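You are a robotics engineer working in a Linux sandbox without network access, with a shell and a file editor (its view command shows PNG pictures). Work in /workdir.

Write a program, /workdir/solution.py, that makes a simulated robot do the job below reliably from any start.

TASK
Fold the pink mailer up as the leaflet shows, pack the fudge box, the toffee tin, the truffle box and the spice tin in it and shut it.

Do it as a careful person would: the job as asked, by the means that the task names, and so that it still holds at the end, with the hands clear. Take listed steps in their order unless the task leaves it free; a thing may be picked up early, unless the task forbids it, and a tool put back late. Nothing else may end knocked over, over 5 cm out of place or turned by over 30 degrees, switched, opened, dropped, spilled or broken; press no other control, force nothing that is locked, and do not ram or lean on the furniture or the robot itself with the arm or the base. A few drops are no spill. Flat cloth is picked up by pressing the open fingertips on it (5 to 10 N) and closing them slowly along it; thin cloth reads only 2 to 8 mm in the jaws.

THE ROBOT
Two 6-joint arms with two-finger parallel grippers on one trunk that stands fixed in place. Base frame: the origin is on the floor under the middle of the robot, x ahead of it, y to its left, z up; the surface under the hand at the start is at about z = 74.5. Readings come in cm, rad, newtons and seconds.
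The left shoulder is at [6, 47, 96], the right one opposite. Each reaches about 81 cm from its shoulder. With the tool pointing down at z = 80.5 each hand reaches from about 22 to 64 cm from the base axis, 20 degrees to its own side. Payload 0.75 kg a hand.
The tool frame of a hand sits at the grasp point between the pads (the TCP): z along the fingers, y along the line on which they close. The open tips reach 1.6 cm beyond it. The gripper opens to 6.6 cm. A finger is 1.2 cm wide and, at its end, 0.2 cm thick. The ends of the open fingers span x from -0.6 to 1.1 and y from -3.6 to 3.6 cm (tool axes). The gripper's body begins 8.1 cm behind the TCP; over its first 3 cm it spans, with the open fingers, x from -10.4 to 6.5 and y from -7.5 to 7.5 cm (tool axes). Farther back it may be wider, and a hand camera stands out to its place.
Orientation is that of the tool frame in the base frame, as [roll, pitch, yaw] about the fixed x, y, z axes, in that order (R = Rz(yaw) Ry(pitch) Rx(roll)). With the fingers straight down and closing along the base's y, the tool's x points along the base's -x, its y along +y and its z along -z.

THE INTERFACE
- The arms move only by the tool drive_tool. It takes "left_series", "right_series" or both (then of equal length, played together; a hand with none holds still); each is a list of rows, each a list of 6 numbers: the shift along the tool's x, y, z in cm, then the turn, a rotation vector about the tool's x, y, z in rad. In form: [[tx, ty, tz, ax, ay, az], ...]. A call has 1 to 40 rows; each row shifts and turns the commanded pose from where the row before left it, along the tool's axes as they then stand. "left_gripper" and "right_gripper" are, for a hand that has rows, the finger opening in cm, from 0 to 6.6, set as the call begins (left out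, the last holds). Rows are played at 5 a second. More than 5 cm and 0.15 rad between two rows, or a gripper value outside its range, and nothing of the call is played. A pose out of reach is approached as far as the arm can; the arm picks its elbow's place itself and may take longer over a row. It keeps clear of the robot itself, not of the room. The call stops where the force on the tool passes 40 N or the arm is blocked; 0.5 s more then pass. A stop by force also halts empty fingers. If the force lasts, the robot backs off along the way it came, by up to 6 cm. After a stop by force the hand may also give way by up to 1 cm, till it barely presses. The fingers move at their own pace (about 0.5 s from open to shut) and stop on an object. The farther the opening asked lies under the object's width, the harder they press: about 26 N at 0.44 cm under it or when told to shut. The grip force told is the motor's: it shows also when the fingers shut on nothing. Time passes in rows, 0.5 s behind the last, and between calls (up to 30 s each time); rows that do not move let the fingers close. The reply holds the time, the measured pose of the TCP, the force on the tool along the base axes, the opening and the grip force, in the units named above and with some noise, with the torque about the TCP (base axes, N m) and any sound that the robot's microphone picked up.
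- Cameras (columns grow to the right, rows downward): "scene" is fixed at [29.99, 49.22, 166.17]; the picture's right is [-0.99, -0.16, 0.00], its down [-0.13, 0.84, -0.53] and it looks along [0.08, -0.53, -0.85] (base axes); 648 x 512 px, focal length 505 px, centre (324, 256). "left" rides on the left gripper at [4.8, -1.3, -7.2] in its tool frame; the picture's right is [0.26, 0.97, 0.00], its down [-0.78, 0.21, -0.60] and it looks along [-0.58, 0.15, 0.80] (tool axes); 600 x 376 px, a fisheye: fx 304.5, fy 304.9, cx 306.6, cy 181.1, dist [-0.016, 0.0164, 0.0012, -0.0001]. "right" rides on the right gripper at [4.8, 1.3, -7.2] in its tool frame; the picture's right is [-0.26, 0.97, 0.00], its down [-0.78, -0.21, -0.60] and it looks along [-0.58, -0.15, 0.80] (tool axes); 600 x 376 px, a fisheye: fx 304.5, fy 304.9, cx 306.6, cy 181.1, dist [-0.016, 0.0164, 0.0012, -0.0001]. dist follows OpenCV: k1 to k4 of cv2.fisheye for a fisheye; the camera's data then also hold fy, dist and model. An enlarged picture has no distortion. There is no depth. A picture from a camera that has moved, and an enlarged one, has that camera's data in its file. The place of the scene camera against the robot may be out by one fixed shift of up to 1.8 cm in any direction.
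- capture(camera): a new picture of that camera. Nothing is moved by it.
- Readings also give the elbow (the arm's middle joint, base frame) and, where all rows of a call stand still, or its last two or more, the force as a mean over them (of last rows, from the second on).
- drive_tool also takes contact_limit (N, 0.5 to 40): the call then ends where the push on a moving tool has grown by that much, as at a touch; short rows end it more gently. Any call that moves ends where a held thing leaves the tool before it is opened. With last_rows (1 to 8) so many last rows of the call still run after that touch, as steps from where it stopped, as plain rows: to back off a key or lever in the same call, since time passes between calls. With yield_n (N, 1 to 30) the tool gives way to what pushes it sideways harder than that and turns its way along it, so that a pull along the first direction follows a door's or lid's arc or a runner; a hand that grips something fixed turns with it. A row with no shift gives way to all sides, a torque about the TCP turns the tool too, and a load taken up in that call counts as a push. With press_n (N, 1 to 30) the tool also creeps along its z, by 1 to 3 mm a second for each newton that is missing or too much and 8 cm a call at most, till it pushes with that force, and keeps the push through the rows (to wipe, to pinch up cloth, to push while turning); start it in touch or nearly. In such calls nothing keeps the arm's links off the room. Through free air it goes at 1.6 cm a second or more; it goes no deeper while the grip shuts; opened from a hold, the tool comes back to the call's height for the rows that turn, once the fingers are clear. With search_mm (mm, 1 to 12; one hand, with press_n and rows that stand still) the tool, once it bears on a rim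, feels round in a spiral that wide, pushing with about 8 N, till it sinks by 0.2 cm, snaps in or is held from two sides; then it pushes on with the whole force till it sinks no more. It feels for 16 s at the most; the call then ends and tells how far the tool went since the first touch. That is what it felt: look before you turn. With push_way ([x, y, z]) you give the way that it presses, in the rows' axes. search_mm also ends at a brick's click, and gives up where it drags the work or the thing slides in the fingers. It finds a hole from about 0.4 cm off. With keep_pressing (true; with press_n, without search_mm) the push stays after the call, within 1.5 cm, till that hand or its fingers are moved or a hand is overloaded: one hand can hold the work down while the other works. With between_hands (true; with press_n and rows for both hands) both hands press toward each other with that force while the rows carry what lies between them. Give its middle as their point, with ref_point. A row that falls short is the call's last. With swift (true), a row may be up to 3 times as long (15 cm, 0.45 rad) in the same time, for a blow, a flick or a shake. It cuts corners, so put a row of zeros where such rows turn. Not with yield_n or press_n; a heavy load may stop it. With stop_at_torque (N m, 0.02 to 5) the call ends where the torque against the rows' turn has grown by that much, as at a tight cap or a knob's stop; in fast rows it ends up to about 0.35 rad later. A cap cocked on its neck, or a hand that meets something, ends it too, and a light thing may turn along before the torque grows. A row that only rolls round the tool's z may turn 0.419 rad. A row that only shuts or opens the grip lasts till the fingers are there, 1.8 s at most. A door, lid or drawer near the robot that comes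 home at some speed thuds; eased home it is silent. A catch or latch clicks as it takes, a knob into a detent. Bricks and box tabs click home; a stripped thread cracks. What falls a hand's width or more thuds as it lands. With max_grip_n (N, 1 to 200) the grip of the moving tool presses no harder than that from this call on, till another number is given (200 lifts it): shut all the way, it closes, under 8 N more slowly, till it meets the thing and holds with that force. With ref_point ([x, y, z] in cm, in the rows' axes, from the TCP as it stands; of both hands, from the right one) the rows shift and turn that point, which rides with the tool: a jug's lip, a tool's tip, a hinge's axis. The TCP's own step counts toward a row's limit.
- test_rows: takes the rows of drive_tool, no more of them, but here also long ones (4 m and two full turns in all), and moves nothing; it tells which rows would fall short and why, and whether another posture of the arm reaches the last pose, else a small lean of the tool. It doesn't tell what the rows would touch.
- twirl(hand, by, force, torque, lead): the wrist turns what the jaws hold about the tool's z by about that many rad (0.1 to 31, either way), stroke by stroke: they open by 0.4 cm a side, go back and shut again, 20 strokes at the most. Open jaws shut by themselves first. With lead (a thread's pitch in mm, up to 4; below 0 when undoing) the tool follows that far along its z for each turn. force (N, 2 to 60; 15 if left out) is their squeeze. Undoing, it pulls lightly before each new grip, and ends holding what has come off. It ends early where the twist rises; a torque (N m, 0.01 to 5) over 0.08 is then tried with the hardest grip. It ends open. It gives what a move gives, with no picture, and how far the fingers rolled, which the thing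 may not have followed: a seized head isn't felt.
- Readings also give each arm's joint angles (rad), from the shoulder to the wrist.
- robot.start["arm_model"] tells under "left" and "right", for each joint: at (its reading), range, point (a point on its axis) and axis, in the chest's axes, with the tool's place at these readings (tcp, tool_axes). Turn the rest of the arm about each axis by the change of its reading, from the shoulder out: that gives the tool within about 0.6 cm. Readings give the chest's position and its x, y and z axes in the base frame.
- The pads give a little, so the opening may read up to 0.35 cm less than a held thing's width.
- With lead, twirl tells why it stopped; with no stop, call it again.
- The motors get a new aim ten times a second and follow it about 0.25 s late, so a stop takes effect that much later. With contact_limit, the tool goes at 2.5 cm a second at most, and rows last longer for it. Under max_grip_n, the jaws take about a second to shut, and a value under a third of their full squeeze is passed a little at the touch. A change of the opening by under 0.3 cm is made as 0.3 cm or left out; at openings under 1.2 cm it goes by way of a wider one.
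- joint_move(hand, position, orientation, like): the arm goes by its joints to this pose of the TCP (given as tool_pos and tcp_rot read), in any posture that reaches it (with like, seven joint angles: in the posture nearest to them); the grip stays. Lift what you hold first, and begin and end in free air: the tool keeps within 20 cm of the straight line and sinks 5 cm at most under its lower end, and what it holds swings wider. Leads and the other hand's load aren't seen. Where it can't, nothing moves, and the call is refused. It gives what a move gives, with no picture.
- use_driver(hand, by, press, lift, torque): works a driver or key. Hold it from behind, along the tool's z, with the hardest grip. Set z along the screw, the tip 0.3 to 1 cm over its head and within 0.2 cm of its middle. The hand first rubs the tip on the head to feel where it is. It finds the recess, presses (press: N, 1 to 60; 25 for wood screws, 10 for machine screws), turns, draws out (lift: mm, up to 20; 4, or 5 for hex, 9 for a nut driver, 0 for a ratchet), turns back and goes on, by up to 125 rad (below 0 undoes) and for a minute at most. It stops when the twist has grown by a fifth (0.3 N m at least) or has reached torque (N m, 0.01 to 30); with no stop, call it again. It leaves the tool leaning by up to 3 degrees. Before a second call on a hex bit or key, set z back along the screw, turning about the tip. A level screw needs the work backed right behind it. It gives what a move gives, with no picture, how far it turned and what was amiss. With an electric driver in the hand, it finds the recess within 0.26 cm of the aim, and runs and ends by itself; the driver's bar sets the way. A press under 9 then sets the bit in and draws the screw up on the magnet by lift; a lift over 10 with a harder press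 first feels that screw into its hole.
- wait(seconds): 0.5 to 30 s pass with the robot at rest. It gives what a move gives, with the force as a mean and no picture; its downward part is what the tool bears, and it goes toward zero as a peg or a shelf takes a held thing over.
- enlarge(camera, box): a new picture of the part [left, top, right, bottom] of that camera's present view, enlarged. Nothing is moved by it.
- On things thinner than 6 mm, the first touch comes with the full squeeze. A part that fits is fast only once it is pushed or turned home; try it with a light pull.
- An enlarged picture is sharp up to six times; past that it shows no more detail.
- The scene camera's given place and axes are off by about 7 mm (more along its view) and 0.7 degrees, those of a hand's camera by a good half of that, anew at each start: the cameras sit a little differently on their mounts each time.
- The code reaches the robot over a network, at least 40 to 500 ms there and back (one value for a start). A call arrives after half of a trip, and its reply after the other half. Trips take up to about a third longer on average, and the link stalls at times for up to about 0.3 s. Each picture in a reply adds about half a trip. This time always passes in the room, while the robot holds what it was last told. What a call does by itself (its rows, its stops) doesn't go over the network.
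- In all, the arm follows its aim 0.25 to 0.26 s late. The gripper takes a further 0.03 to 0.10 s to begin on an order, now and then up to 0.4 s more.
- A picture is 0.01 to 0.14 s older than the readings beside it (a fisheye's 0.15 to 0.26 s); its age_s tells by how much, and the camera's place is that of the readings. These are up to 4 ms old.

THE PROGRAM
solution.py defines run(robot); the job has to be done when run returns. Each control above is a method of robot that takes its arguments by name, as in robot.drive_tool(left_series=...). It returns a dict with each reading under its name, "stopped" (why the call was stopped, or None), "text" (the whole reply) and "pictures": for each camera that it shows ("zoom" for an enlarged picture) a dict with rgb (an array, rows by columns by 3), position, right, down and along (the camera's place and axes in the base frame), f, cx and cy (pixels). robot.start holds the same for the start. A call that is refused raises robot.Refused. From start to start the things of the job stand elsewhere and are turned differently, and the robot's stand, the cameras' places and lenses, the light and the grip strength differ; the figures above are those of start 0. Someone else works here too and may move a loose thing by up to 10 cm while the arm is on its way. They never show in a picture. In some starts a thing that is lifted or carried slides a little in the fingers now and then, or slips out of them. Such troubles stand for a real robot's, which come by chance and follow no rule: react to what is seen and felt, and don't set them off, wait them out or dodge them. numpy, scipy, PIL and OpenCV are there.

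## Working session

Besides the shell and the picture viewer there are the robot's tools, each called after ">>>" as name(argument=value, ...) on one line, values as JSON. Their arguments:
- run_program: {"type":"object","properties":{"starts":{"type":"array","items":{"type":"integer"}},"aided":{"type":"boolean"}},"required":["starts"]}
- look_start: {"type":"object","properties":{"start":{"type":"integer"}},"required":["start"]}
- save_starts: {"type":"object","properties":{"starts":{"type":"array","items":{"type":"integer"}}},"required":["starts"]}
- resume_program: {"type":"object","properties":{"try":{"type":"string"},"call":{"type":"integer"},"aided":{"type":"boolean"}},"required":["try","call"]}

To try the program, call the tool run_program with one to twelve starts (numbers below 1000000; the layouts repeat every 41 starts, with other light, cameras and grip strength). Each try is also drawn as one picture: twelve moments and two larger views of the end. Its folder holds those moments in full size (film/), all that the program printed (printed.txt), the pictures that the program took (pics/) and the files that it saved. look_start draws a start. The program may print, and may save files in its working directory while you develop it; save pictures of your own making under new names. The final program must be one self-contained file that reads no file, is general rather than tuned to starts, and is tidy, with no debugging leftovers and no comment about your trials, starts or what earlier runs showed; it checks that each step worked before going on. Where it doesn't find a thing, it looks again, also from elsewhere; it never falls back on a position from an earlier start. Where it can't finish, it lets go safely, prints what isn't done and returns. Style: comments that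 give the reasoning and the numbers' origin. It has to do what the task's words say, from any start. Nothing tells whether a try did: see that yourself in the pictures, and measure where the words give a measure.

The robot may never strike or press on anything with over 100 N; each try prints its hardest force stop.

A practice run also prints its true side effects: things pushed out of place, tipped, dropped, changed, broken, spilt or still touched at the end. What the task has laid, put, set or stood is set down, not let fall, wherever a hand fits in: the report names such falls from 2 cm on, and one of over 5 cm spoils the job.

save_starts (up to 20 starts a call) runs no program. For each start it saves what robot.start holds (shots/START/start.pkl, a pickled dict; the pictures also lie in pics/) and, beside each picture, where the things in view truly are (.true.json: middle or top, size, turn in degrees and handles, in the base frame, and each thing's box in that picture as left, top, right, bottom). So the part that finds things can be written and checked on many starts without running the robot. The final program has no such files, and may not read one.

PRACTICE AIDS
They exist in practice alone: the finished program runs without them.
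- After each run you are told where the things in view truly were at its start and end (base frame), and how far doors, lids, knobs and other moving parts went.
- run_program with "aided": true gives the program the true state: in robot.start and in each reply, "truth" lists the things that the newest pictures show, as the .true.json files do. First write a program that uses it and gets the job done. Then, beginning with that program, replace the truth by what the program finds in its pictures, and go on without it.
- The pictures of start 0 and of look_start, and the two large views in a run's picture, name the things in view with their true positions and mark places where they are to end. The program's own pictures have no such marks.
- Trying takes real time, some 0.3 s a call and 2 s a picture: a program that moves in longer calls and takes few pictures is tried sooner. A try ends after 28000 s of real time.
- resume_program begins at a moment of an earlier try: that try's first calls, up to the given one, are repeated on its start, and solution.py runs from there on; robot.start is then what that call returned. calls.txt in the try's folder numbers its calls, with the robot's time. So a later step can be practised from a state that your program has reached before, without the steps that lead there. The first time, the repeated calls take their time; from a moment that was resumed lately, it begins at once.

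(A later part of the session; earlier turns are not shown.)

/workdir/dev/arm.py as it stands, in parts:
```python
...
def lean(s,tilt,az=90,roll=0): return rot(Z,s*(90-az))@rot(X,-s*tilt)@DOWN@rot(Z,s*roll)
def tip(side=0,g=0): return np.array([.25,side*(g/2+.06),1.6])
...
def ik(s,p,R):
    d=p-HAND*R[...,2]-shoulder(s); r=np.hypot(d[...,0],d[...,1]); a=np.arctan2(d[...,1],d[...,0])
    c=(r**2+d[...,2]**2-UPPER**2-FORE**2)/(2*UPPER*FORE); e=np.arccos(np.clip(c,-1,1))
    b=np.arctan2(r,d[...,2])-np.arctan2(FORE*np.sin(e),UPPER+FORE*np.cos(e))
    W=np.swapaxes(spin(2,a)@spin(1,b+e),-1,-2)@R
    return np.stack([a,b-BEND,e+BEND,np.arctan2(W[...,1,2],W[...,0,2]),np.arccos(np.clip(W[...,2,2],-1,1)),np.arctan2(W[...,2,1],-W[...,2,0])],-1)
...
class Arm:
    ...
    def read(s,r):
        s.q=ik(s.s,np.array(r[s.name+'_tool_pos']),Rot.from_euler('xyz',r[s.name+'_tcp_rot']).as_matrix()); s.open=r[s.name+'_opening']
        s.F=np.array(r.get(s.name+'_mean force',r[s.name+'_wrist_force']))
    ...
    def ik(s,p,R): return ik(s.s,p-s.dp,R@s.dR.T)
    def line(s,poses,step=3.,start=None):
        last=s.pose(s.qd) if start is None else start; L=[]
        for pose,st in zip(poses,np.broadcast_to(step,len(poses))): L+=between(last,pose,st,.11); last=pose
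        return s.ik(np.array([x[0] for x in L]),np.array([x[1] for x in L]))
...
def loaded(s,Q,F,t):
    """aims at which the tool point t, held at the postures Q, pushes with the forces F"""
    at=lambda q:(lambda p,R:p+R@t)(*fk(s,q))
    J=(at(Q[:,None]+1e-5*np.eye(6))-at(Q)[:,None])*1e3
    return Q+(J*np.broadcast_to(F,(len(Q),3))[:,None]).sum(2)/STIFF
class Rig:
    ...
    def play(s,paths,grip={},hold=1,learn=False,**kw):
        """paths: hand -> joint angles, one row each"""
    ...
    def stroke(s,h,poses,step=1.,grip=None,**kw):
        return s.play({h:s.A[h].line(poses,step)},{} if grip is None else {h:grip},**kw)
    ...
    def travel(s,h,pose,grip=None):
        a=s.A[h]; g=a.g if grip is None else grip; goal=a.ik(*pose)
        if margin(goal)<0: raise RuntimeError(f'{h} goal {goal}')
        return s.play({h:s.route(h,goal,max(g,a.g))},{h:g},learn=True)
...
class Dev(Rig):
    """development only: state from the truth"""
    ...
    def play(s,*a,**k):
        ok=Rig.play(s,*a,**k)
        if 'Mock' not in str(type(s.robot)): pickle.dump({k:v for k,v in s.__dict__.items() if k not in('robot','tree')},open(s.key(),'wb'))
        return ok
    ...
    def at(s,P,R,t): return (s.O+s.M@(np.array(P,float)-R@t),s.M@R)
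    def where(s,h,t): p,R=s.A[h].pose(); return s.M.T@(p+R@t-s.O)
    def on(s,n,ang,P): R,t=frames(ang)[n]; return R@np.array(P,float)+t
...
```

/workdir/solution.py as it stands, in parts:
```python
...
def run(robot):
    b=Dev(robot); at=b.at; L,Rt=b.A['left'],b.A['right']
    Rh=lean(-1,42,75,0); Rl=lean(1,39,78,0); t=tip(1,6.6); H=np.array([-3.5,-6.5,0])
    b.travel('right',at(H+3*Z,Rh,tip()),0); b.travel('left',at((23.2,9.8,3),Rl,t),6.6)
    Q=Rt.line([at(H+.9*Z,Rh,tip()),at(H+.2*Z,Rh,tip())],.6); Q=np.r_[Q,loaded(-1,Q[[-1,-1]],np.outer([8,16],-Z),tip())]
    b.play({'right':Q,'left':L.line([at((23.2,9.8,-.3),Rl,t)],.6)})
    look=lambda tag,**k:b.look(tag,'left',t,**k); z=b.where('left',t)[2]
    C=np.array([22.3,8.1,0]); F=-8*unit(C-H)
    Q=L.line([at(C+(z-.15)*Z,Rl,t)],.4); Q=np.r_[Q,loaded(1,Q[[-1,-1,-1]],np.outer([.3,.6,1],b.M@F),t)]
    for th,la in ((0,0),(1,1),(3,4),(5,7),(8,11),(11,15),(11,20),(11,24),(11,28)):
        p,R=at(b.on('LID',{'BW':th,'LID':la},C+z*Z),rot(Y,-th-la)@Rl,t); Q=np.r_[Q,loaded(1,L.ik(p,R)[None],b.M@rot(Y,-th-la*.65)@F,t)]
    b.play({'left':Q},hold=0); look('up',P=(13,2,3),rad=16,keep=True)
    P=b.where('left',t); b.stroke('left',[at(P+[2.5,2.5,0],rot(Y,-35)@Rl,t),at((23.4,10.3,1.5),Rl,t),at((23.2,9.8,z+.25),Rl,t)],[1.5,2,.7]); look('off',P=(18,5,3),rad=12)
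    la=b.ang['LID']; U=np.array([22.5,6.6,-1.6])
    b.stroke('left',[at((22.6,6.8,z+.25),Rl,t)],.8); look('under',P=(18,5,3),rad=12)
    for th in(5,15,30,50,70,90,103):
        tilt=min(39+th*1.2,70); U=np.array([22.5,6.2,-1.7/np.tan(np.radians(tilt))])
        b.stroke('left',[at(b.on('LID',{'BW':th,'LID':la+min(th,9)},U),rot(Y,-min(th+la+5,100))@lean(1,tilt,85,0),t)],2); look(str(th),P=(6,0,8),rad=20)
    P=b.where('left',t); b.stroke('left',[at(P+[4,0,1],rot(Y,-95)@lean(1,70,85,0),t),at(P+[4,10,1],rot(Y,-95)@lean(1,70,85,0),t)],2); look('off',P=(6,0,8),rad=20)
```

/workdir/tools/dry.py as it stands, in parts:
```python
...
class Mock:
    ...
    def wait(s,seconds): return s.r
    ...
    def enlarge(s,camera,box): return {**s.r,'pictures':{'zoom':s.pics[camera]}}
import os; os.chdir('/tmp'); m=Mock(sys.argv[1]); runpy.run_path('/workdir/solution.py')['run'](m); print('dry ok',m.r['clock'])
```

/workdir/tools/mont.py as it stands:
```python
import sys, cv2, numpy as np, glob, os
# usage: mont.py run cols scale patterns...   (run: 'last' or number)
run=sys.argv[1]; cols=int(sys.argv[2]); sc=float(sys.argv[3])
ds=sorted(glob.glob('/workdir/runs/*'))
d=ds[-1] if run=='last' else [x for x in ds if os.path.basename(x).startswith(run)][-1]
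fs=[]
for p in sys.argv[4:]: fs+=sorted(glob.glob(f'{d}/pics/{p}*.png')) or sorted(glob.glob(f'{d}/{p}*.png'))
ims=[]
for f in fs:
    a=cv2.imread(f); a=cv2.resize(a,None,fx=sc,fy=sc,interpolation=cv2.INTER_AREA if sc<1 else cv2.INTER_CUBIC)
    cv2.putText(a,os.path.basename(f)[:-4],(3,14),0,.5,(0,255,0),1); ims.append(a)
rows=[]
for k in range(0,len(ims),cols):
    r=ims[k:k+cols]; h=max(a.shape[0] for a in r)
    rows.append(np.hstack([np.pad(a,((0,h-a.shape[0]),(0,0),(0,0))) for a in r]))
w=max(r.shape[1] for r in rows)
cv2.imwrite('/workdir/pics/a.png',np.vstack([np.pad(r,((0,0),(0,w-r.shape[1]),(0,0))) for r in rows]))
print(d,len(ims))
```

```bash
cd /workdir; sed -i 's/tilt=min(39+th\*1.2,70)/tilt=min(39+th*1.2,62)/; s/rot(Y,-min(th+la+5,100))@lean(1,tilt,85,0)/rot(Y,-min(.6*th+la,58))@lean(1,tilt,90,0)/; s/rot(Y,-95)@lean(1,70,85,0)/rot(Y,-58)@lean(1,62,90,0)/g' solution.py; tools/py tools/dry.py 5 2>&1 | tail -2
```

```text
off 32.8 [ 4.59 16.48 19.47] [-0.  0.  0.] [[33.4, -2.4, 74.6] yaw -3 tilt 0] 
dry ok 32.8
```

>>> run_program(starts=[5], aided=true)

```text
start 5: the program ran to its end; ended at 35 s after 25 calls; force stops 0; side effects: gift is still touched; picture: runs/021_start5/film.png
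truly, at the start (base frame, cm): pink mailer middle [33.4, -2.4, 74.6], turned -93.0 degrees; fudge box middle [41.5, 40.4, 76.3], turned 143.0 degrees; pink mailer inside top [33.8, -2.4, 74.8], turned -93.0 degrees; toffee tin middle [35.6, 33.6, 76.3], turned 132.0 degrees; truffle box middle [34.4, -45.9, 76.3], turned 6.0 degrees; spice tin middle [34.0, -36.9, 76.3], turned -5.0 degrees; pink mailer left outer wall middle [34.2, 9.8, 74.6], turned to -0.0 degrees (shut 90.0, open 0.0); pink mailer left wall top middle [34.4, 13.1, 74.6], turned to 0.0 degrees (shut 90.0, open 0.0); pink mailer left inner wall middle [34.6, 16.2, 74.6], turned to 0.0 degrees (shut 90.0, open 0.0); pink mailer left front ear middle [25.7, 9.6, 74.6], turned to -0.0 degrees (shut 90.0, open 0.0); pink mailer left back ear middle [42.5, 8.6, 74.6], turned to 0.0 degrees (shut 90.0, open 0.0); pink mailer right inner wall middle [32.3, -21.0, 74.6], turned to 0.0 degrees (shut 90.0, open 0.0); pink mailer right wall top middle [32.5, -17.8, 74.6], turned to 0.0 degrees (shut 90.0, open 0.0); pink mailer front wall middle [24.9, -1.9, 74.6], turned to 0.0 degrees (shut 90.0, open 0.0); pink mailer back wall middle [42.0, -2.9, 74.6], turned to -0.0 degrees (shut 90.0, open 0.0); pink mailer right outer wall middle [32.7, -14.6, 74.6], turned to -0.0 degrees (shut 90.0, open 0.0)
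truly, at the end (base frame, cm): pink mailer middle [32.8, -2.1, 74.6], turned -90.0 degrees; fudge box middle [41.5, 40.4, 76.3], turned 143.0 degrees; pink mailer inside top [33.2, -2.1, 74.8], turned -90.0 degrees; toffee tin middle [35.6, 33.6, 76.3], turned 132.0 degrees; truffle box middle [34.4, -45.9, 76.3], turned 6.0 degrees; spice tin middle [34.0, -36.9, 76.3], turned -5.0 degrees; pink mailer right outer wall middle [32.8, -14.4, 74.7], turned to 0.0 degrees (shut 90.0, open 0.0); pink mailer right front ear middle [24.4, -13.6, 74.7], turned to 0.0 degrees (shut 90.0, open 0.0); pink mailer right wall top middle [32.8, -17.6, 74.7], turned to -0.0 degrees (shut 90.0, open 0.0); pink mailer front wall middle [24.2, -2.2, 74.7], turned to 0.1 degrees (shut 90.0, open 0.0); pink mailer right inner wall middle [32.8, -20.8, 74.7], turned to -0.0 degrees (shut 90.0, open 0.0); pink mailer right back ear middle [40.5, -13.6, 76.5], turned to 0.0 degrees (shut 90.0, open 0.0); pink mailer back wall middle [40.5, -2.1, 76.7], turned to 43.3 degrees (shut 90.0, open 0.0); pink mailer left lid wing middle [45.9, 8.3, 83.1], turned to 0.3 degrees (shut 90.0, open 0.0); pink mailer right lid wing middle [46.0, -12.4, 83.1], turned to -0.0 degrees (shut 90.0, open 0.0); pink mailer left wall top middle [32.7, 13.4, 74.7], turned to -0.0 degrees (shut 90.0, open 0.0)
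truly, parts that move: pink mailer left outer wall turns from 90 (shut) to 0 (open) degrees: -0 at the start, -0 to -0 on the way, -0 at the end; pink mailer left wall top turns from 90 (shut) to 0 (open) degrees: 0 at the start, 0 to 0 on the way, -0 at the end; pink mailer left inner wall turns from 90 (shut) to 0 (open) degrees: 0 at the start, 0 to 0 on the way, 0 at the end; pink mailer left front ear turns from 90 (shut) to 0 (open) degrees: -0 at the start, -0 to -0 on the way, -0 at the end; pink mailer left back ear turns from 90 (shut) to 0 (open) degrees: 0 at the start, 0 to 0 on the way, 0 at the end; pink mailer right inner wall turns from 90 (shut) to 0 (open) degrees: 0 at the start, 0 to 0 on the way, -0 at the end; pink mailer right wall top turns from 90 (shut) to 0 (open) degrees: 0 at the start, 0 to 0 on the way, -0 at the end; pink mailer front wall turns from 90 (shut) to 0 (open) degrees: 0 at the start, 0 to 0.1 on the way, 0.1 at the end
up 13.1 [19.99  8.71  7.79] [18. -4. -3.] [[32.9, -2.2, 74.6] yaw 0 tilt 0] BW=8 LID=27
off 17.0 [24.23  8.14  0.22] [-18.  12.   5.] [[32.9, -2.2, 74.6] yaw 0 tilt 0] LID=6
under 18.8 [22.72  7.53 -0.02] [ 22. -12.  -6.] [[32.9, -2.2, 74.6] yaw -1 tilt 0] LID=7
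5 20.6 [22.53  6.54  1.02] [ 19. -11.  -8.] [[32.9, -2.2, 74.6] yaw -1 tilt 0] BW=2 LID=11
15 22.4 [21.43  6.34  5.44] [ 18. -10. -10.] [[32.9, -2.2, 74.6] yaw -1 tilt 0] BW=9 LID=20
30 24.2 [19.39  6.04  9.43] [16. -9. -9.] [[32.9, -2.2, 74.7] yaw 0 tilt 0] BW=20 LID=26
50 26.2 [15.1   6.35 13.84] [14. -8. -8.] [[32.8, -2.1, 74.7] yaw 0 tilt 0] BW=41 LID=26
70 28.2 [ 9.75  6.56 16.52] [11. -8. -7.] [[32.8, -2.1, 74.6] yaw 0 tilt 0] BW=64 LID=25
90 30.2 [ 3.94  6.42 17.11] [ 9. -9. -6.] [[32.8, -2.1, 74.6] yaw 0 tilt 0] BW=87 LID=23
103 31.8 [ 0.19  6.35 16.46] [ 8. -9. -6.] [[32.8, -2.1, 74.6] yaw 0 tilt 0] BW=87? LID=22
off 34.6 [ 4.04 16.32 17.97] [ 8. -7. -7.] [[32.8, -2.1, 74.6] yaw 0 tilt 0] BW=43 LID=22?
```

```bash
cd /workdir; python3 tools/mont.py last 3 .7 '02[0-9]_zoom' '03[0-9]_zoom'
```

```text
/workdir/runs/021_start5 5
```

View /workdir/pics/a.png

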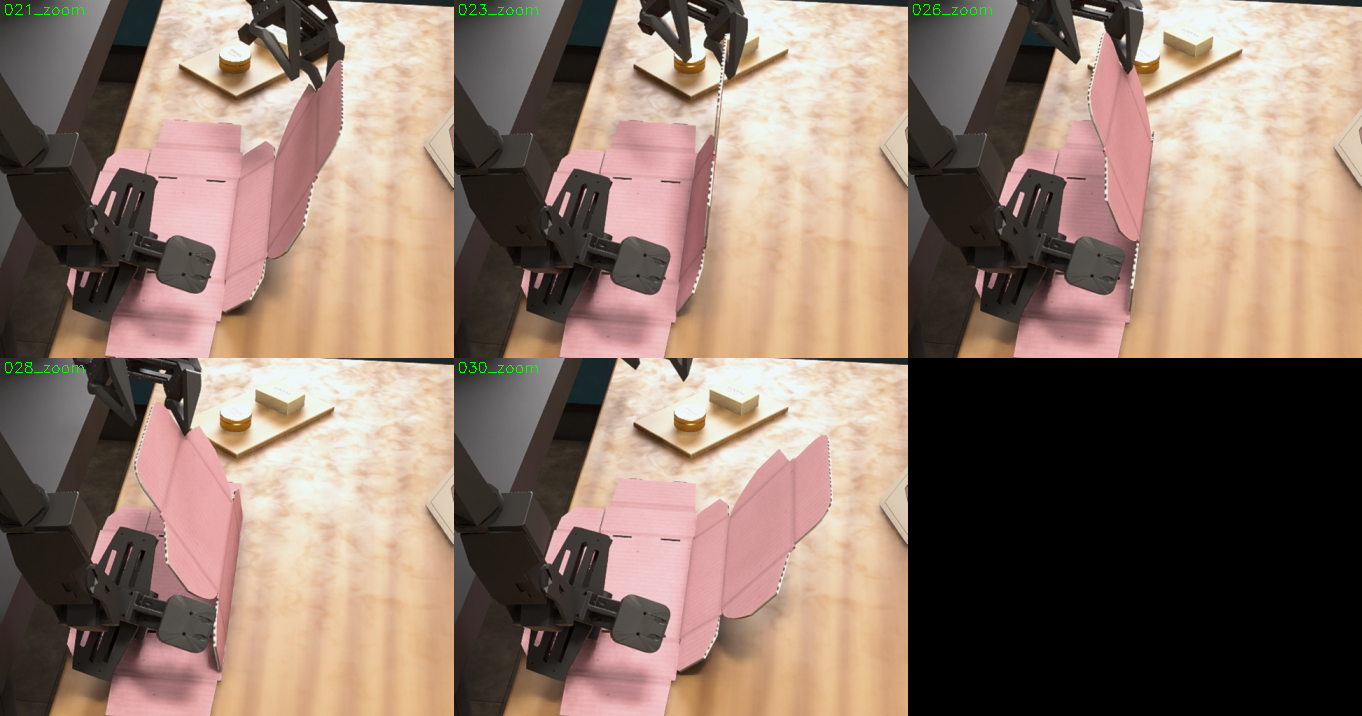

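```bash
cd /workdir; cat > solution.py <<'E'
import sys; sys.path.insert(0,'/workdir/dev')
from arm import *
def run(robot):
    b=Dev(robot); at=b.at; L,Rt=b.A['left'],b.A['right']; t=tip(1,6.6)
    def look(tag): b.look(tag,P=(7,3,7),rad=9,keep=True)
    U=np.array([22.5,6.2,-.9]); R=lambda th:rot(Y,-min(.6*th+7,58))@lean(1,62,90,0)
    pose=lambda th,d=0:at(b.on('LID',{'BW':th,'LID':18},U+d),R(th),t)
    look('start'); robot.wait(seconds=10); look('waited')
    b.travel('left',pose(32,6*Y)); b.stroke('left',[pose(32)],2)
    b.stroke('left',[pose(th) for th in(50,70,90,103)],3); look('103')
    b.stroke('left',[pose(90)],2); look('90')
    for th in(80,70,60,50,40,30): b.stroke('left',[pose(th)],2); look(th)
    b.stroke('left',[pose(th) for th in(50,70,90,103)],3); look('103'); robot.wait(seconds=15); look('103 waited')
    for th in(90,80,70,60,50,40,30): b.stroke('left',[pose(th)],2); look(th)
    b.stroke('left',[pose(30,6*Y)],2); look('off')
E
tools/py tools/dry.py t34.6 2>&1 | tail -1; tail -3 runs/021_start5/calls.txt
```

```text
dry ok 65.8
23 32.0 s enlarge
24 34.6 s drive_tool
25 34.8 s enlarge
```

>>> resume_program(try="021_start5", call=24, aided=true)

```text
start 5: the program ran to its end; ended at 98 s after 42 calls; force stops 0; side effects: gift is still touched; picture: runs/022_start5/film.png
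truly, at the start (base frame, cm): pink mailer middle [33.4, -2.4, 74.6], turned -93.0 degrees; fudge box middle [41.5, 40.4, 76.3], turned 143.0 degrees; pink mailer inside top [33.8, -2.4, 74.8], turned -93.0 degrees; toffee tin middle [35.6, 33.6, 76.3], turned 132.0 degrees; truffle box middle [34.4, -45.9, 76.3], turned 6.0 degrees; spice tin middle [34.0, -36.9, 76.3], turned -5.0 degrees; pink mailer left outer wall middle [34.2, 9.8, 74.6], turned to -0.0 degrees (shut 90.0, open 0.0); pink mailer left wall top middle [34.4, 13.1, 74.6], turned to 0.0 degrees (shut 90.0, open 0.0); pink mailer left inner wall middle [34.6, 16.2, 74.6], turned to 0.0 degrees (shut 90.0, open 0.0); pink mailer left front ear middle [25.7, 9.6, 74.6], turned to -0.0 degrees (shut 90.0, open 0.0); pink mailer left back ear middle [42.5, 8.6, 74.6], turned to 0.0 degrees (shut 90.0, open 0.0); pink mailer right inner wall middle [32.3, -21.0, 74.6], turned to 0.0 degrees (shut 90.0, open 0.0); pink mailer right wall top middle [32.5, -17.8, 74.6], turned to 0.0 degrees (shut 90.0, open 0.0); pink mailer front wall middle [24.9, -1.9, 74.6], turned to 0.0 degrees (shut 90.0, open 0.0); pink mailer back wall middle [42.0, -2.9, 74.6], turned to -0.0 degrees (shut 90.0, open 0.0); pink mailer right outer wall middle [32.7, -14.6, 74.6], turned to -0.0 degrees (shut 90.0, open 0.0)
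truly, at the end (base frame, cm): pink mailer middle [32.5, -2.0, 74.6], turned -88.0 degrees; fudge box middle [41.5, 40.4, 76.3], turned 143.0 degrees; pink mailer inside top [32.9, -2.0, 74.8], turned -88.0 degrees; toffee tin middle [35.6, 33.6, 76.3], turned 132.0 degrees; truffle box middle [34.4, -45.9, 76.3], turned 6.0 degrees; spice tin middle [34.0, -36.9, 76.3], turned -5.0 degrees; pink mailer right outer wall middle [32.9, -14.3, 74.7], turned to 0.0 degrees (shut 90.0, open 0.0); pink mailer right front ear middle [24.5, -13.8, 74.7], turned to 0.0 degrees (shut 90.0, open 0.0); pink mailer left lid wing middle [45.4, 8.7, 83.1], turned to 1.3 degrees (shut 90.0, open 0.0); pink mailer right wall top middle [33.0, -17.5, 74.7], turned to -0.0 degrees (shut 90.0, open 0.0); pink mailer front wall middle [24.0, -2.3, 74.7], turned to 0.1 degrees (shut 90.0, open 0.0); pink mailer right inner wall middle [33.1, -20.7, 74.7], turned to -0.0 degrees (shut 90.0, open 0.0); pink mailer right back ear middle [40.5, -13.2, 76.5], turned to 0.0 degrees (shut 90.0, open 0.0); pink mailer tuck flap middle [50.7, -1.4, 89.3], turned to -0.0 degrees (shut 90.0, open 0.0); pink mailer lid middle [45.7, -1.6, 83.0], turned to 8.7 degrees (shut 90.0, open 0.0); pink mailer back wall middle [40.3, -1.8, 76.7], turned to 43.3 degrees (shut 90.0, open 0.0)
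truly, parts that move: pink mailer left outer wall turns from 90 (shut) to 0 (open) degrees: -0 at the start, -0 to -0 on the way, -0 at the end; pink mailer left wall top turns from 90 (shut) to 0 (open) degrees: 0 at the start, 0 to 0 on the way, -0 at the end; pink mailer left inner wall turns from 90 (shut) to 0 (open) degrees: 0 at the start, 0 to 0 on the way, 0 at the end; pink mailer left front ear turns from 90 (shut) to 0 (open) degrees: -0 at the start, -0 to -0 on the way, -0 at the end; pink mailer left back ear turns from 90 (shut) to 0 (open) degrees: 0 at the start, 0 to 0 on the way, 0 at the end; pink mailer right inner wall turns from 90 (shut) to 0 (open) degrees: 0 at the start, 0 to 0 on the way, -0 at the end; pink mailer right wall top turns from 90 (shut) to 0 (open) degrees: 0 at the start, 0 to 0 on the way, -0 at the end; pink mailer front wall turns from 90 (shut) to 0 (open) degrees: 0 at the start, 0 to 0.1 on the way, 0.1 at the end
start 34.6 [[32.8, -2.1, 74.6] yaw 0 tilt 0] BW=43 LID=22?
waited 34.6 [[32.8, -2.1, 74.6] yaw 0 tilt 0] BW=43 LID=22?
103 53.7 [[32.7, -2.1, 74.6] yaw 0 tilt 0] BW=43? LID=19 LWG=1
90 55.3 [[32.7, -2.1, 74.6] yaw 0 tilt 0] BW=90 LID=21 LWG=1
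80 57.0 [[32.7, -2.1, 74.6] yaw 0 tilt 0] BW=79 LID=21 LWG=1
70 58.6 [[32.7, -2.1, 74.6] yaw 0 tilt 0] BW=69 LID=20 LWG=1
60 60.3 [[32.7, -2.1, 74.6] yaw 0 tilt 0] BW=60 LID=18 LWG=1
50 61.9 [[32.7, -2.1, 74.6] yaw 0 tilt 0] BW=50 LID=15 LWG=1
40 63.5 [[32.7, -2.1, 74.6] yaw 0 tilt 0] BW=42 LID=14 LWG=1
30 65.2 [[32.7, -2.1, 74.6] yaw 0 tilt 0] BW=33 LID=11 LWG=1
103 68.6 [[32.7, -2.1, 74.6] yaw 1 tilt 0] BW=33? LID=19 LWG=1
103 waited 68.6 [[32.7, -2.1, 74.6] yaw 1 tilt 0] BW=33? LID=19 LWG=1
90 86.2 [[32.7, -2.1, 74.6] yaw 1 tilt 0] BW=87 LID=24 LWG=1
80 87.8 [[32.7, -2.1, 74.6] yaw 1 tilt 0] BW=77 LID=22 LWG=1
70 89.5 [[32.7, -2.1, 74.6] yaw 1 tilt 0] BW=68 LID=19 LWG=1
60 91.0 [[32.7, -2.1, 74.6] yaw 1 tilt 0] BW=60 LID=16 LWG=1
50 92.6 [[32.7, -2.1, 74.6] yaw 1 tilt 0] BW=51 LID=14 LWG=1
40 94.3 [[32.7, -2.1, 74.6] yaw 1 tilt 0] BW=43 LID=11 LWG=1
30 95.8 [[32.7, -2.1, 74.6] yaw 1 tilt 0] BW=34 LID=9 LWG=1
off 97.6 [[32.5, -2.0, 74.6] yaw 2 tilt 0] BW=43 LID=9 LWG=1
```

```bash
cd /workdir; cat > solution.py <<'E'
import sys; sys.path.insert(0,'/workdir/dev')
from arm import *
def run(robot):
    b=Dev(robot); at=b.at; L,Rt=b.A['left'],b.A['right']; t=tip(-1,6.6)
    def look(tag): b.look(tag,'left',t,P=(0,13,4),rad=10,keep=True)
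    Rl=lean(1,39,100,180); C=np.array([0,21.4,0]); F=np.array([0,-8,0])
    b.travel('left',at(C+Y+3*Z,Rl,t)); b.stroke('left',[at(C+Y-.2*Z,Rl,t)],.6); z=b.where('left',t)[2]; look('down')
    Q=L.line([at(C+(z-.15)*Z,Rl,t)],.4); Q=np.r_[Q,loaded(1,Q[[-1,-1,-1]],np.outer([.3,.6,1],b.M@F),t)]
    A=lambda *a:dict(zip(('LOW','LWT','LIW'),a))
    for a in ((0,0,0),(1,1,1),(3,3,3),(6,6,6),(9,9,9),(10,13,13),(10,17,17),(10,21,21)):
        p,R=at(b.on('LIW',A(*a),C+z*Z),rot(X,sum(a)*.3)@Rl,t); Q=np.r_[Q,loaded(1,L.ik(p,R)[None],b.M@rot(X,sum(a)*.7)@F,t)]
    b.play({'left':Q},hold=0); look('up')
    P=b.where('left',t); b.stroke('left',[at(P+[0,2.5,1.5],rot(X,12)@Rl,t),at((0,23,1.5),Rl,t),at((0,22,z+.3),Rl,t)],[1.5,2,.7]); look('off')
    b.stroke('left',[at((0,19.5,z+.3),Rl,t)],.8); look('under')
    Rs=lean(1,55,100,180)
    for a in((20,20,20),(45,20,20),(70,20,20),(90,25,25),(95,45,45),(95,60,60)):
        b.stroke('left',[at(b.on('LIW',A(*a),(0,19.3,-.3)),Rs,t)],1.5,grip=6.6); look(a)
    P=b.where('left',t); b.stroke('left',[at(P+[0,6,7],Rs,t),at(P+[0,16,7],Rs,t)],1.5); look('off')
E
tools/py tools/dry.py t97.6 2>&1 | tail -1; tail -3 runs/022_start5/calls.txt
```

```text
RuntimeError: left cannot reach [-0.71  0.35  2.03 -1.4   0.61 -3.1 ] [-0.52  0.51  2.22 -0.63  0.68  3.06]
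64 96.0 s enlarge
65 97.6 s drive_tool
66 97.8 s enlarge
```

```bash
cd /workdir; sed -i 's/t=tip(-1,6.6)/t=tip(1,6.6)/; s/lean(1,39,100,180)/lean(1,39,90,0)/; s/lean(1,55,100,180)/lean(1,50,90,0)/' solution.py; tools/py tools/dry.py t97.6 2>&1 | tail -1
```

```text
dry ok 123.8
```

>>> resume_program(try="021_start5", call=24, aided=true)

```text
start 5: the program ran to its end; ended at 64 s after 24 calls; force stops 0; side effects: gift is still touched; picture: runs/023_start5/film.png
truly, at the start (base frame, cm): pink mailer middle [33.4, -2.4, 74.6], turned -93.0 degrees; fudge box middle [41.5, 40.4, 76.3], turned 143.0 degrees; pink mailer inside top [33.8, -2.4, 74.8], turned -93.0 degrees; toffee tin middle [35.6, 33.6, 76.3], turned 132.0 degrees; truffle box middle [34.4, -45.9, 76.3], turned 6.0 degrees; spice tin middle [34.0, -36.9, 76.3], turned -5.0 degrees; pink mailer left outer wall middle [34.2, 9.8, 74.6], turned to -0.0 degrees (shut 90.0, open 0.0); pink mailer left wall top middle [34.4, 13.1, 74.6], turned to 0.0 degrees (shut 90.0, open 0.0); pink mailer left inner wall middle [34.6, 16.2, 74.6], turned to 0.0 degrees (shut 90.0, open 0.0); pink mailer left front ear middle [25.7, 9.6, 74.6], turned to -0.0 degrees (shut 90.0, open 0.0); pink mailer left back ear middle [42.5, 8.6, 74.6], turned to 0.0 degrees (shut 90.0, open 0.0); pink mailer right inner wall middle [32.3, -21.0, 74.6], turned to 0.0 degrees (shut 90.0, open 0.0); pink mailer right wall top middle [32.5, -17.8, 74.6], turned to 0.0 degrees (shut 90.0, open 0.0); pink mailer front wall middle [24.9, -1.9, 74.6], turned to 0.0 degrees (shut 90.0, open 0.0); pink mailer back wall middle [42.0, -2.9, 74.6], turned to -0.0 degrees (shut 90.0, open 0.0); pink mailer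 right outer wall middle [32.7, -14.6, 74.6], turned to -0.0 degrees (shut 90.0, open 0.0)
truly, at the end (base frame, cm): pink mailer middle [32.8, -2.1, 74.6], turned -90.0 degrees; fudge box middle [41.5, 40.4, 76.3], turned 143.0 degrees; pink mailer inside top [33.2, -2.1, 74.8], turned -90.0 degrees; toffee tin middle [35.6, 33.6, 76.3], turned 132.0 degrees; truffle box middle [34.4, -45.9, 76.3], turned 6.0 degrees; spice tin middle [34.0, -36.9, 76.3], turned -5.0 degrees; pink mailer right outer wall middle [32.8, -14.4, 74.7], turned to 0.0 degrees (shut 90.0, open 0.0); pink mailer right front ear middle [24.4, -13.6, 74.7], turned to 0.0 degrees (shut 90.0, open 0.0); pink mailer right wall top middle [32.8, -17.6, 74.7], turned to -0.0 degrees (shut 90.0, open 0.0); pink mailer front wall middle [24.2, -2.2, 74.7], turned to 0.1 degrees (shut 90.0, open 0.0); pink mailer right inner wall middle [32.8, -20.8, 74.7], turned to -0.0 degrees (shut 90.0, open 0.0); pink mailer right back ear middle [40.5, -13.6, 76.5], turned to 0.0 degrees (shut 90.0, open 0.0); pink mailer back wall middle [40.5, -2.1, 76.7], turned to 43.3 degrees (shut 90.0, open 0.0); pink mailer left inner wall middle [32.7, 16.5, 74.7], turned to -0.0 degrees (shut 90.0, open 0.0); pink mailer left wall top middle [32.7, 13.4, 74.7], turned to -0.0 degrees (shut 90.0, open 0.0); pink mailer left outer wall middle [32.7, 10.1, 74.7], turned to 0.0 degrees (shut 90.0, open 0.0)
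truly, parts that move: pink mailer left outer wall turns from 90 (shut) to 0 (open) degrees: -0 at the start, -0 to -0 on the way, 0 at the end; pink mailer left wall top turns from 90 (shut) to 0 (open) degrees: 0 at the start, 0 to 0 on the way, -0 at the end; pink mailer left inner wall turns from 90 (shut) to 0 (open) degrees: 0 at the start, 0 to 0 on the way, -0 at the end; pink mailer left front ear turns from 90 (shut) to 0 (open) degrees: -0 at the start, -0 to -0 on the way, -0 at the end; pink mailer left back ear turns from 90 (shut) to 0 (open) degrees: 0 at the start, 0 to 0 on the way, 0 at the end; pink mailer right inner wall turns from 90 (shut) to 0 (open) degrees: 0 at the start, 0 to 0 on the way, -0 at the end; pink mailer right wall top turns from 90 (shut) to 0 (open) degrees: 0 at the start, 0 to 0 on the way, -0 at the end; pink mailer front wall turns from 90 (shut) to 0 (open) degrees: 0 at the start, 0 to 0.1 on the way, 0.1 at the end
down 39.8 [-0.05 22.27  0.39] [-14.  14.  25.] [[32.8, -2.1, 74.6] yaw 0 tilt 0] BW=43? LID=22?
up 43.6 [-0.37 18.27  6.03] [-9.  8.  1.] [[32.8, -2.1, 74.6] yaw 0 tilt 0] BW=43? LID=22?
off 46.6 [-0.15 21.75  0.74] [-7.  6.  5.] [[32.8, -2.1, 74.6] yaw 0 tilt 0] BW=43? LID=22?
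under 48.7 [-0.09 19.27  0.87] [-8.  6.  4.] [[32.8, -2.1, 74.6] yaw 0 tilt 0] BW=43? LID=22?
(20, 20, 20) 50.7 [-0.04 17.43  5.8 ] [ 9. -6. -8.] [[32.8, -2.1, 74.6] yaw 0 tilt 0] BW=43? LID=22?
(45, 20, 20) 52.5 [-0.04 14.34  8.93] [-0.  2. -8.] [[32.8, -2.1, 74.6] yaw 0 tilt 0] BW=43? LID=22?
(70, 20, 20) 54.3 [-0.09 10.62  9.7 ] [-8.  8.  3.] [[32.8, -2.1, 74.6] yaw 0 tilt 0] BW=43 LID=22?
(90, 25, 25) 56.1 [-0.13  6.57  9.13] [-7.  9.  3.] [[32.8, -2.1, 74.6] yaw 0 tilt 0] BW=43 LID=22?
(95, 45, 45) 58.0 [-0.07  4.7   6.52] [-7. 10.  4.] [[32.8, -2.1, 74.6] yaw 0 tilt 0] BW=43 LID=10
(95, 60, 60) 59.5 [-0.14  5.19  4.5 ] [ 1. -3.  5.] [[32.8, -2.1, 74.6] yaw 0 tilt 0] BW=43 LID=10?
off 63.5 [-0.13 21.27 11.89] [10. -6. -6.] [[32.8, -2.1, 74.6] yaw 0 tilt 0] BW=43 LID=10?
```

```bash
cd /workdir; ls runs/023_start5/pics | grep png | head -4; python3 tools/mont.py last 2 .9 '00[3-9]_zoom' '01[0-1]_zoom'
```

```text
032_zoom.png
036_zoom.png
039_zoom.png
041_zoom.pngTraceback (most recent call last):
  File "/workdir/tools/mont.py", line 16, in <module>
    w=max(r.shape[1] for r in rows)
ValueError: max() iterable argument is empty
```

View /workdir/pics/a.png

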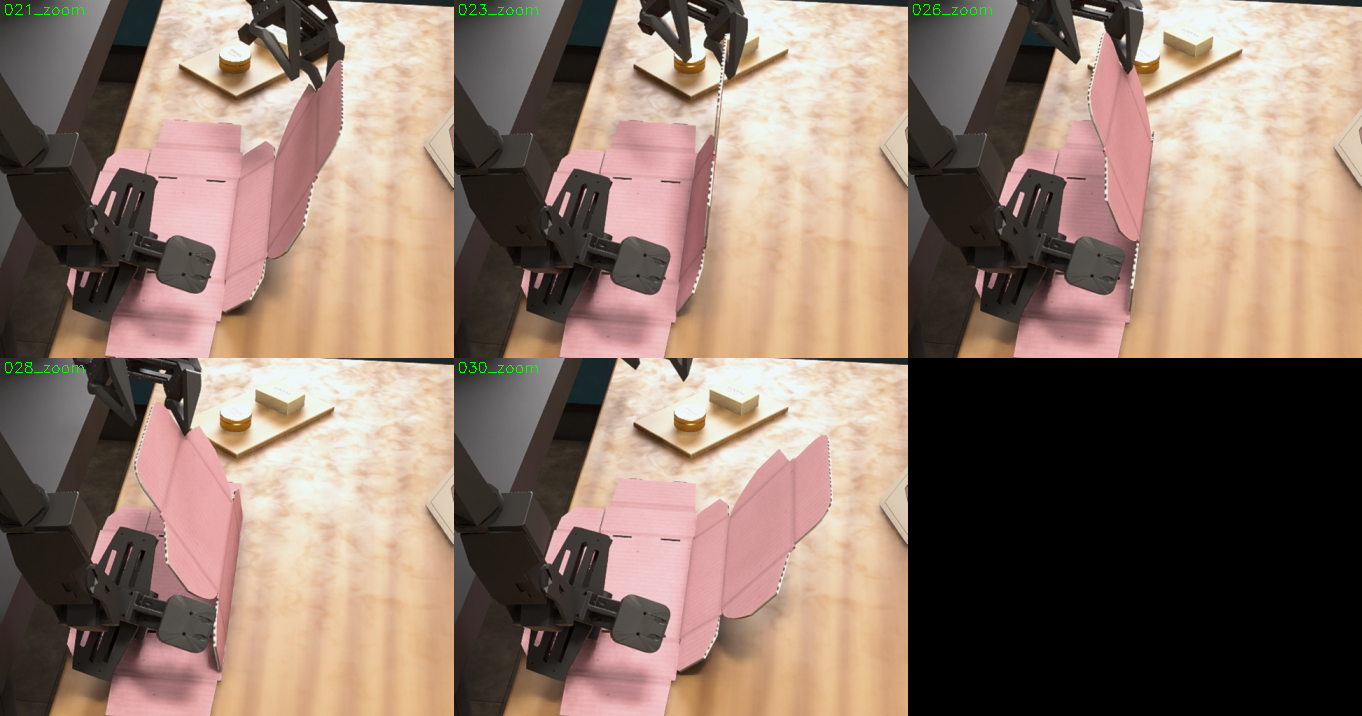

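```bash
cd /workdir; python3 tools/mont.py last 2 .7 032_zoom 036_zoom
```

```text
/workdir/runs/023_start5 2
```

View /workdir/pics/a.png

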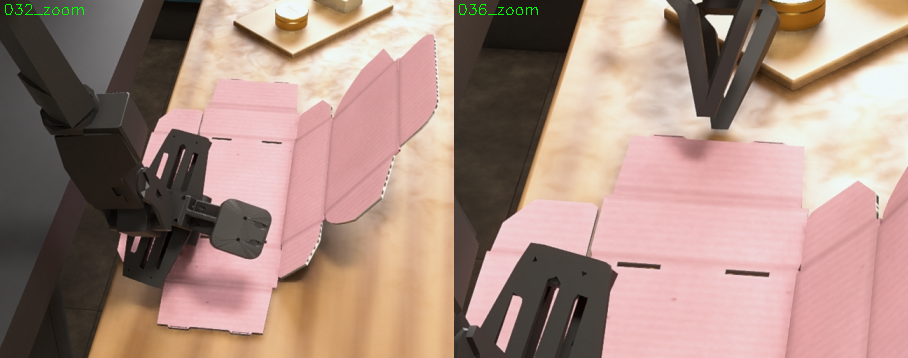

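```bash
cd /workdir; python3 - <<'E'
s=open('/workdir/solution.py').read()
a=s.index("    Q=L.line([at(C+(z-.15)"); b=s.index("    P=b.where('left',t); b.stroke('left',[at(P+[0,2.5")
s=s[:a]+"""    Q=L.line([at(C+z*Z,Rl,t)],.4); Q=np.r_[loaded(1,Q,-6*Z,t),loaded(1,Q[[-1,-1,-1]],np.outer([.3,.6,1],b.M@F)-6*Z,t)]
    b.play({'left':Q}); look('in')
    A=lambda *a:dict(zip(('LOW','LWT','LIW'),a))
    for a in ((0,0,0),(1,1,1),(3,3,3),(6,6,6),(9,9,9),(10,13,13),(10,17,17),(10,21,21)):
        p,R=at(b.on('LIW',A(*a),C)+z*Z,rot(X,sum(a)*.3)@Rl,t); b.play({'left':loaded(1,L.ik(p,R)[None],b.M@rot(X,sum(a)*.7)@F,t)},hold=0); look(a)
"""+s[b:]
open('/workdir/solution.py','w').write(s)
E
tools/py tools/dry.py t34.6 2>&1 | tail -1
```

```text
dry ok 67.8
```

>>> resume_program(try="021_start5", call=24, aided=true)

```text
start 5: the program ran to its end; ended at 72 s after 40 calls; force stops 1, the hardest at 41 N; side effects: gift is still touched; picture: runs/024_start5/film.png
truly, at the start (base frame, cm): pink mailer middle [33.4, -2.4, 74.6], turned -93.0 degrees; fudge box middle [41.5, 40.4, 76.3], turned 143.0 degrees; pink mailer inside top [33.8, -2.4, 74.8], turned -93.0 degrees; toffee tin middle [35.6, 33.6, 76.3], turned 132.0 degrees; truffle box middle [34.4, -45.9, 76.3], turned 6.0 degrees; spice tin middle [34.0, -36.9, 76.3], turned -5.0 degrees; pink mailer left outer wall middle [34.2, 9.8, 74.6], turned to -0.0 degrees (shut 90.0, open 0.0); pink mailer left wall top middle [34.4, 13.1, 74.6], turned to 0.0 degrees (shut 90.0, open 0.0); pink mailer left inner wall middle [34.6, 16.2, 74.6], turned to 0.0 degrees (shut 90.0, open 0.0); pink mailer left front ear middle [25.7, 9.6, 74.6], turned to -0.0 degrees (shut 90.0, open 0.0); pink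 mailer left back ear middle [42.5, 8.6, 74.6], turned to 0.0 degrees (shut 90.0, open 0.0); pink mailer right inner wall middle [32.3, -21.0, 74.6], turned to 0.0 degrees (shut 90.0, open 0.0); pink mailer right wall top middle [32.5, -17.8, 74.6], turned to 0.0 degrees (shut 90.0, open 0.0); pink mailer front wall middle [24.9, -1.9, 74.6], turned to 0.0 degrees (shut 90.0, open 0.0); pink mailer back wall middle [42.0, -2.9, 74.6], turned to -0.0 degrees (shut 90.0, open 0.0); pink mailer right outer wall middle [32.7, -14.6, 74.6], turned to -0.0 degrees (shut 90.0, open 0.0)
truly, at the end (base frame, cm): pink mailer middle [33.2, -3.2, 74.6], turned -92.0 degrees; fudge box middle [41.5, 40.4, 76.3], turned 143.0 degrees; pink mailer inside top [33.6, -3.2, 74.8], turned -92.0 degrees; toffee tin middle [35.6, 33.6, 76.3], turned 132.0 degrees; truffle box middle [34.4, -45.9, 76.3], turned 6.0 degrees; spice tin middle [34.0, -36.9, 76.3], turned -5.0 degrees; pink mailer right outer wall middle [32.8, -15.5, 74.7], turned to 0.0 degrees (shut 90.0, open 0.0); pink mailer right front ear middle [24.4, -14.5, 74.7], turned to 0.0 degrees (shut 90.0, open 0.0); pink mailer front wall middle [24.7, -3.0, 74.7], turned to 0.1 degrees (shut 90.0, open 0.0); pink mailer right wall top middle [32.7, -18.7, 74.7], turned to -0.0 degrees (shut 90.0, open 0.0); pink mailer right back ear middle [40.5, -14.9, 76.5], turned to 0.0 degrees (shut 90.0, open 0.0); pink mailer right inner wall middle [32.7, -21.9, 74.7], turned to -0.0 degrees (shut 90.0, open 0.0); pink mailer back wall middle [41.0, -3.5, 76.6], turned to 42.9 degrees (shut 90.0, open 0.0); pink mailer left inner wall middle [33.7, 15.4, 74.7], turned to 0.1 degrees (shut 90.0, open 0.0); pink mailer left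 wall top middle [33.6, 12.2, 74.7], turned to 0.1 degrees (shut 90.0, open 0.0); pink mailer left outer wall middle [33.5, 9.0, 74.7], turned to 0.4 degrees (shut 90.0, open 0.0)
truly, parts that move: pink mailer left outer wall turns from 90 (shut) to 0 (open) degrees: -0 at the start, -0 to 0.4 on the way, 0.4 at the end; pink mailer left wall top turns from 90 (shut) to 0 (open) degrees: 0 at the start, 0 to 0.1 on the way, 0.1 at the end; pink mailer left inner wall turns from 90 (shut) to 0 (open) degrees: 0 at the start, 0 to 0.1 on the way, 0.1 at the end; pink mailer left front ear turns from 90 (shut) to 0 (open) degrees: -0 at the start, -0 to -0 on the way, 0 at the end; pink mailer left back ear turns from 90 (shut) to 0 (open) degrees: 0 at the start, 0 to 0 on the way, 0 at the end; pink mailer right inner wall turns from 90 (shut) to 0 (open) degrees: 0 at the start, 0 to 0 on the way, -0 at the end; pink mailer right wall top turns from 90 (shut) to 0 (open) degrees: 0 at the start, 0 to 0 on the way, -0 at the end; pink mailer front wall turns from 90 (shut) to 0 (open) degrees: 0 at the start, 0 to 0.1 on the way, 0.1 at the end
down 39.8 [-0.05 22.27  0.39] [-14.  13.  23.] [[32.8, -2.1, 74.6] yaw 0 tilt 0] BW=43? LID=22?
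   NOTE 41.3 ['stopped in row 3 (left hand): the force on the tool passed its limit at 41 N (the readings are from after the stop); the commanded pose is now the measured one']
in 41.3 [-0.08 22.27  0.43] [-3.  0.  1.] [[32.8, -2.1, 74.6] yaw 0 tilt 0] BW=43? LID=22?
(0, 0, 0) 42.5 [-0.09 20.78  0.64] [-6.  6.  5.] [[32.8, -2.1, 74.7] yaw 0 tilt 0] BW=43? LID=22?
(1, 1, 1) 43.8 [ 0.06 20.57  1.33] [-1.  2. -8.] [[32.8, -2.1, 74.6] yaw 0 tilt 0] BW=43? LID=22?
(3, 3, 3) 45.0 [-0.01 20.54  2.22] [-2.  2. -7.] [[32.8, -2.1, 74.6] yaw 0 tilt 0] BW=43? LID=22?
(6, 6, 6) 46.4 [-0.1  20.47  3.33] [-1.  2. -6.] [[32.8, -2.1, 74.6] yaw 0 tilt 0] BW=43? LID=22?
(9, 9, 9) 47.7 [-0.13 20.1   4.43] [-1.  2. -7.] [[32.8, -2.1, 74.6] yaw 0 tilt 0] BW=43? LID=22?
(10, 13, 13) 48.9 [-0.26 19.64  5.19] [-2.  1. -8.] [[32.8, -2.1, 74.6] yaw 0 tilt 0] BW=43? LID=22?
(10, 17, 17) 50.2 [-0.26 19.29  5.82] [-1.  2. -8.] [[32.8, -2.1, 74.6] yaw 0 tilt 0] BW=43? LID=22?
(10, 21, 21) 51.4 [-0.37 18.83  5.99] [-8.  8.  2.] [[32.8, -2.1, 74.6] yaw 0 tilt 0] BW=43? LID=22?
off 54.4 [-0.05 22.03  0.55] [-7.  5.  6.] [[32.8, -2.1, 74.6] yaw 0 tilt 0] BW=43? LID=22?
under 56.5 [ 0.26 20.02  0.4 ] [-6. 12.  8.] [[33.1, -3.0, 74.6] yaw -2 tilt 0] BW=43? LID=22?
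(20, 20, 20) 58.5 [-0.13 17.76  5.5 ] [ 5. -4. -9.] [[33.2, -3.2, 74.6] yaw -2 tilt 0] BW=43? LID=22?
(45, 20, 20) 60.5 [ 0.01 14.66  8.56] [-0.  1. -7.] [[33.2, -3.2, 74.6] yaw -2 tilt 0] BW=43 LID=22?
(70, 20, 20) 62.4 [-0.1  10.78  9.32] [-8.  9.  3.] [[33.2, -3.2, 74.6] yaw -2 tilt 0] BW=43 LID=22?
(90, 25, 25) 64.2 [0.01 6.86 8.9 ] [-8.  9.  1.] [[33.2, -3.2, 74.6] yaw -2 tilt 0] BW=43 LID=22?
(95, 45, 45) 66.0 [0.02 4.97 6.17] [-7. 10.  4.] [[33.2, -3.2, 74.6] yaw -2 tilt 0] BW=43 LID=22?
(95, 60, 60) 67.8 [0.07 5.41 4.19] [ 1. -2.  4.] [[33.2, -3.2, 74.6] yaw -2 tilt 0] BW=43 LID=22?
off 71.8 [ 0.05 21.71 11.24] [ 9. -7. -6.] [[33.2, -3.2, 74.6] yaw -2 tilt 0] BW=43 LID=22?
```

```bash
cd /workdir; python3 - <<'E'
s=open('/workdir/solution.py').read()
a=s.index("    b.travel('left',at(C+Y"); b=s.index("    P=b.where('left',t); b.stroke('left',[at(P+[0,2.5")
s=s[:a]+"""    S=C+[.6,.9,0]
    b.travel('left',at(S+3*Z,Rl,t)); b.stroke('left',[at(S+.8*Z,Rl,t),at(S-.05*Z,Rl,t)],[1,.4]); z=b.where('left',t)[2]; look('down')
    q=loaded(1,L.q[None],-6*Z,t)[0]; Q=q-np.outer(np.linspace(0,.075,8),np.eye(6)[0])
    b.play({'left':Q}); look('in'); C=b.where('left',t); z=C[2]; C[2]=0; d=C-[0,21.35,0]; C=C-d*Y
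    A=lambda *a:dict(zip(('LOW','LWT','LIW'),a))
    for a in ((0,0,0),(1,1,1),(3,3,3),(6,6,6),(9,9,9),(10,13,13),(10,17,17),(10,21,21)):
        p,R=at(b.on('LIW',A(*a),C)+z*Z+d*Y,rot(X,sum(a)*.3)@Rl,t); b.play({'left':loaded(1,L.ik(p,R)[None],b.M@rot(X,sum(a)*.7)@F-Z*4*(a[0]==0),t)},hold=0); look(a)
"""+s[b:]
open('/workdir/solution.py','w').write(s)
E
tools/py tools/dry.py t34.6 2>&1 | tail -1
```

```text
dry ok 68.2
```

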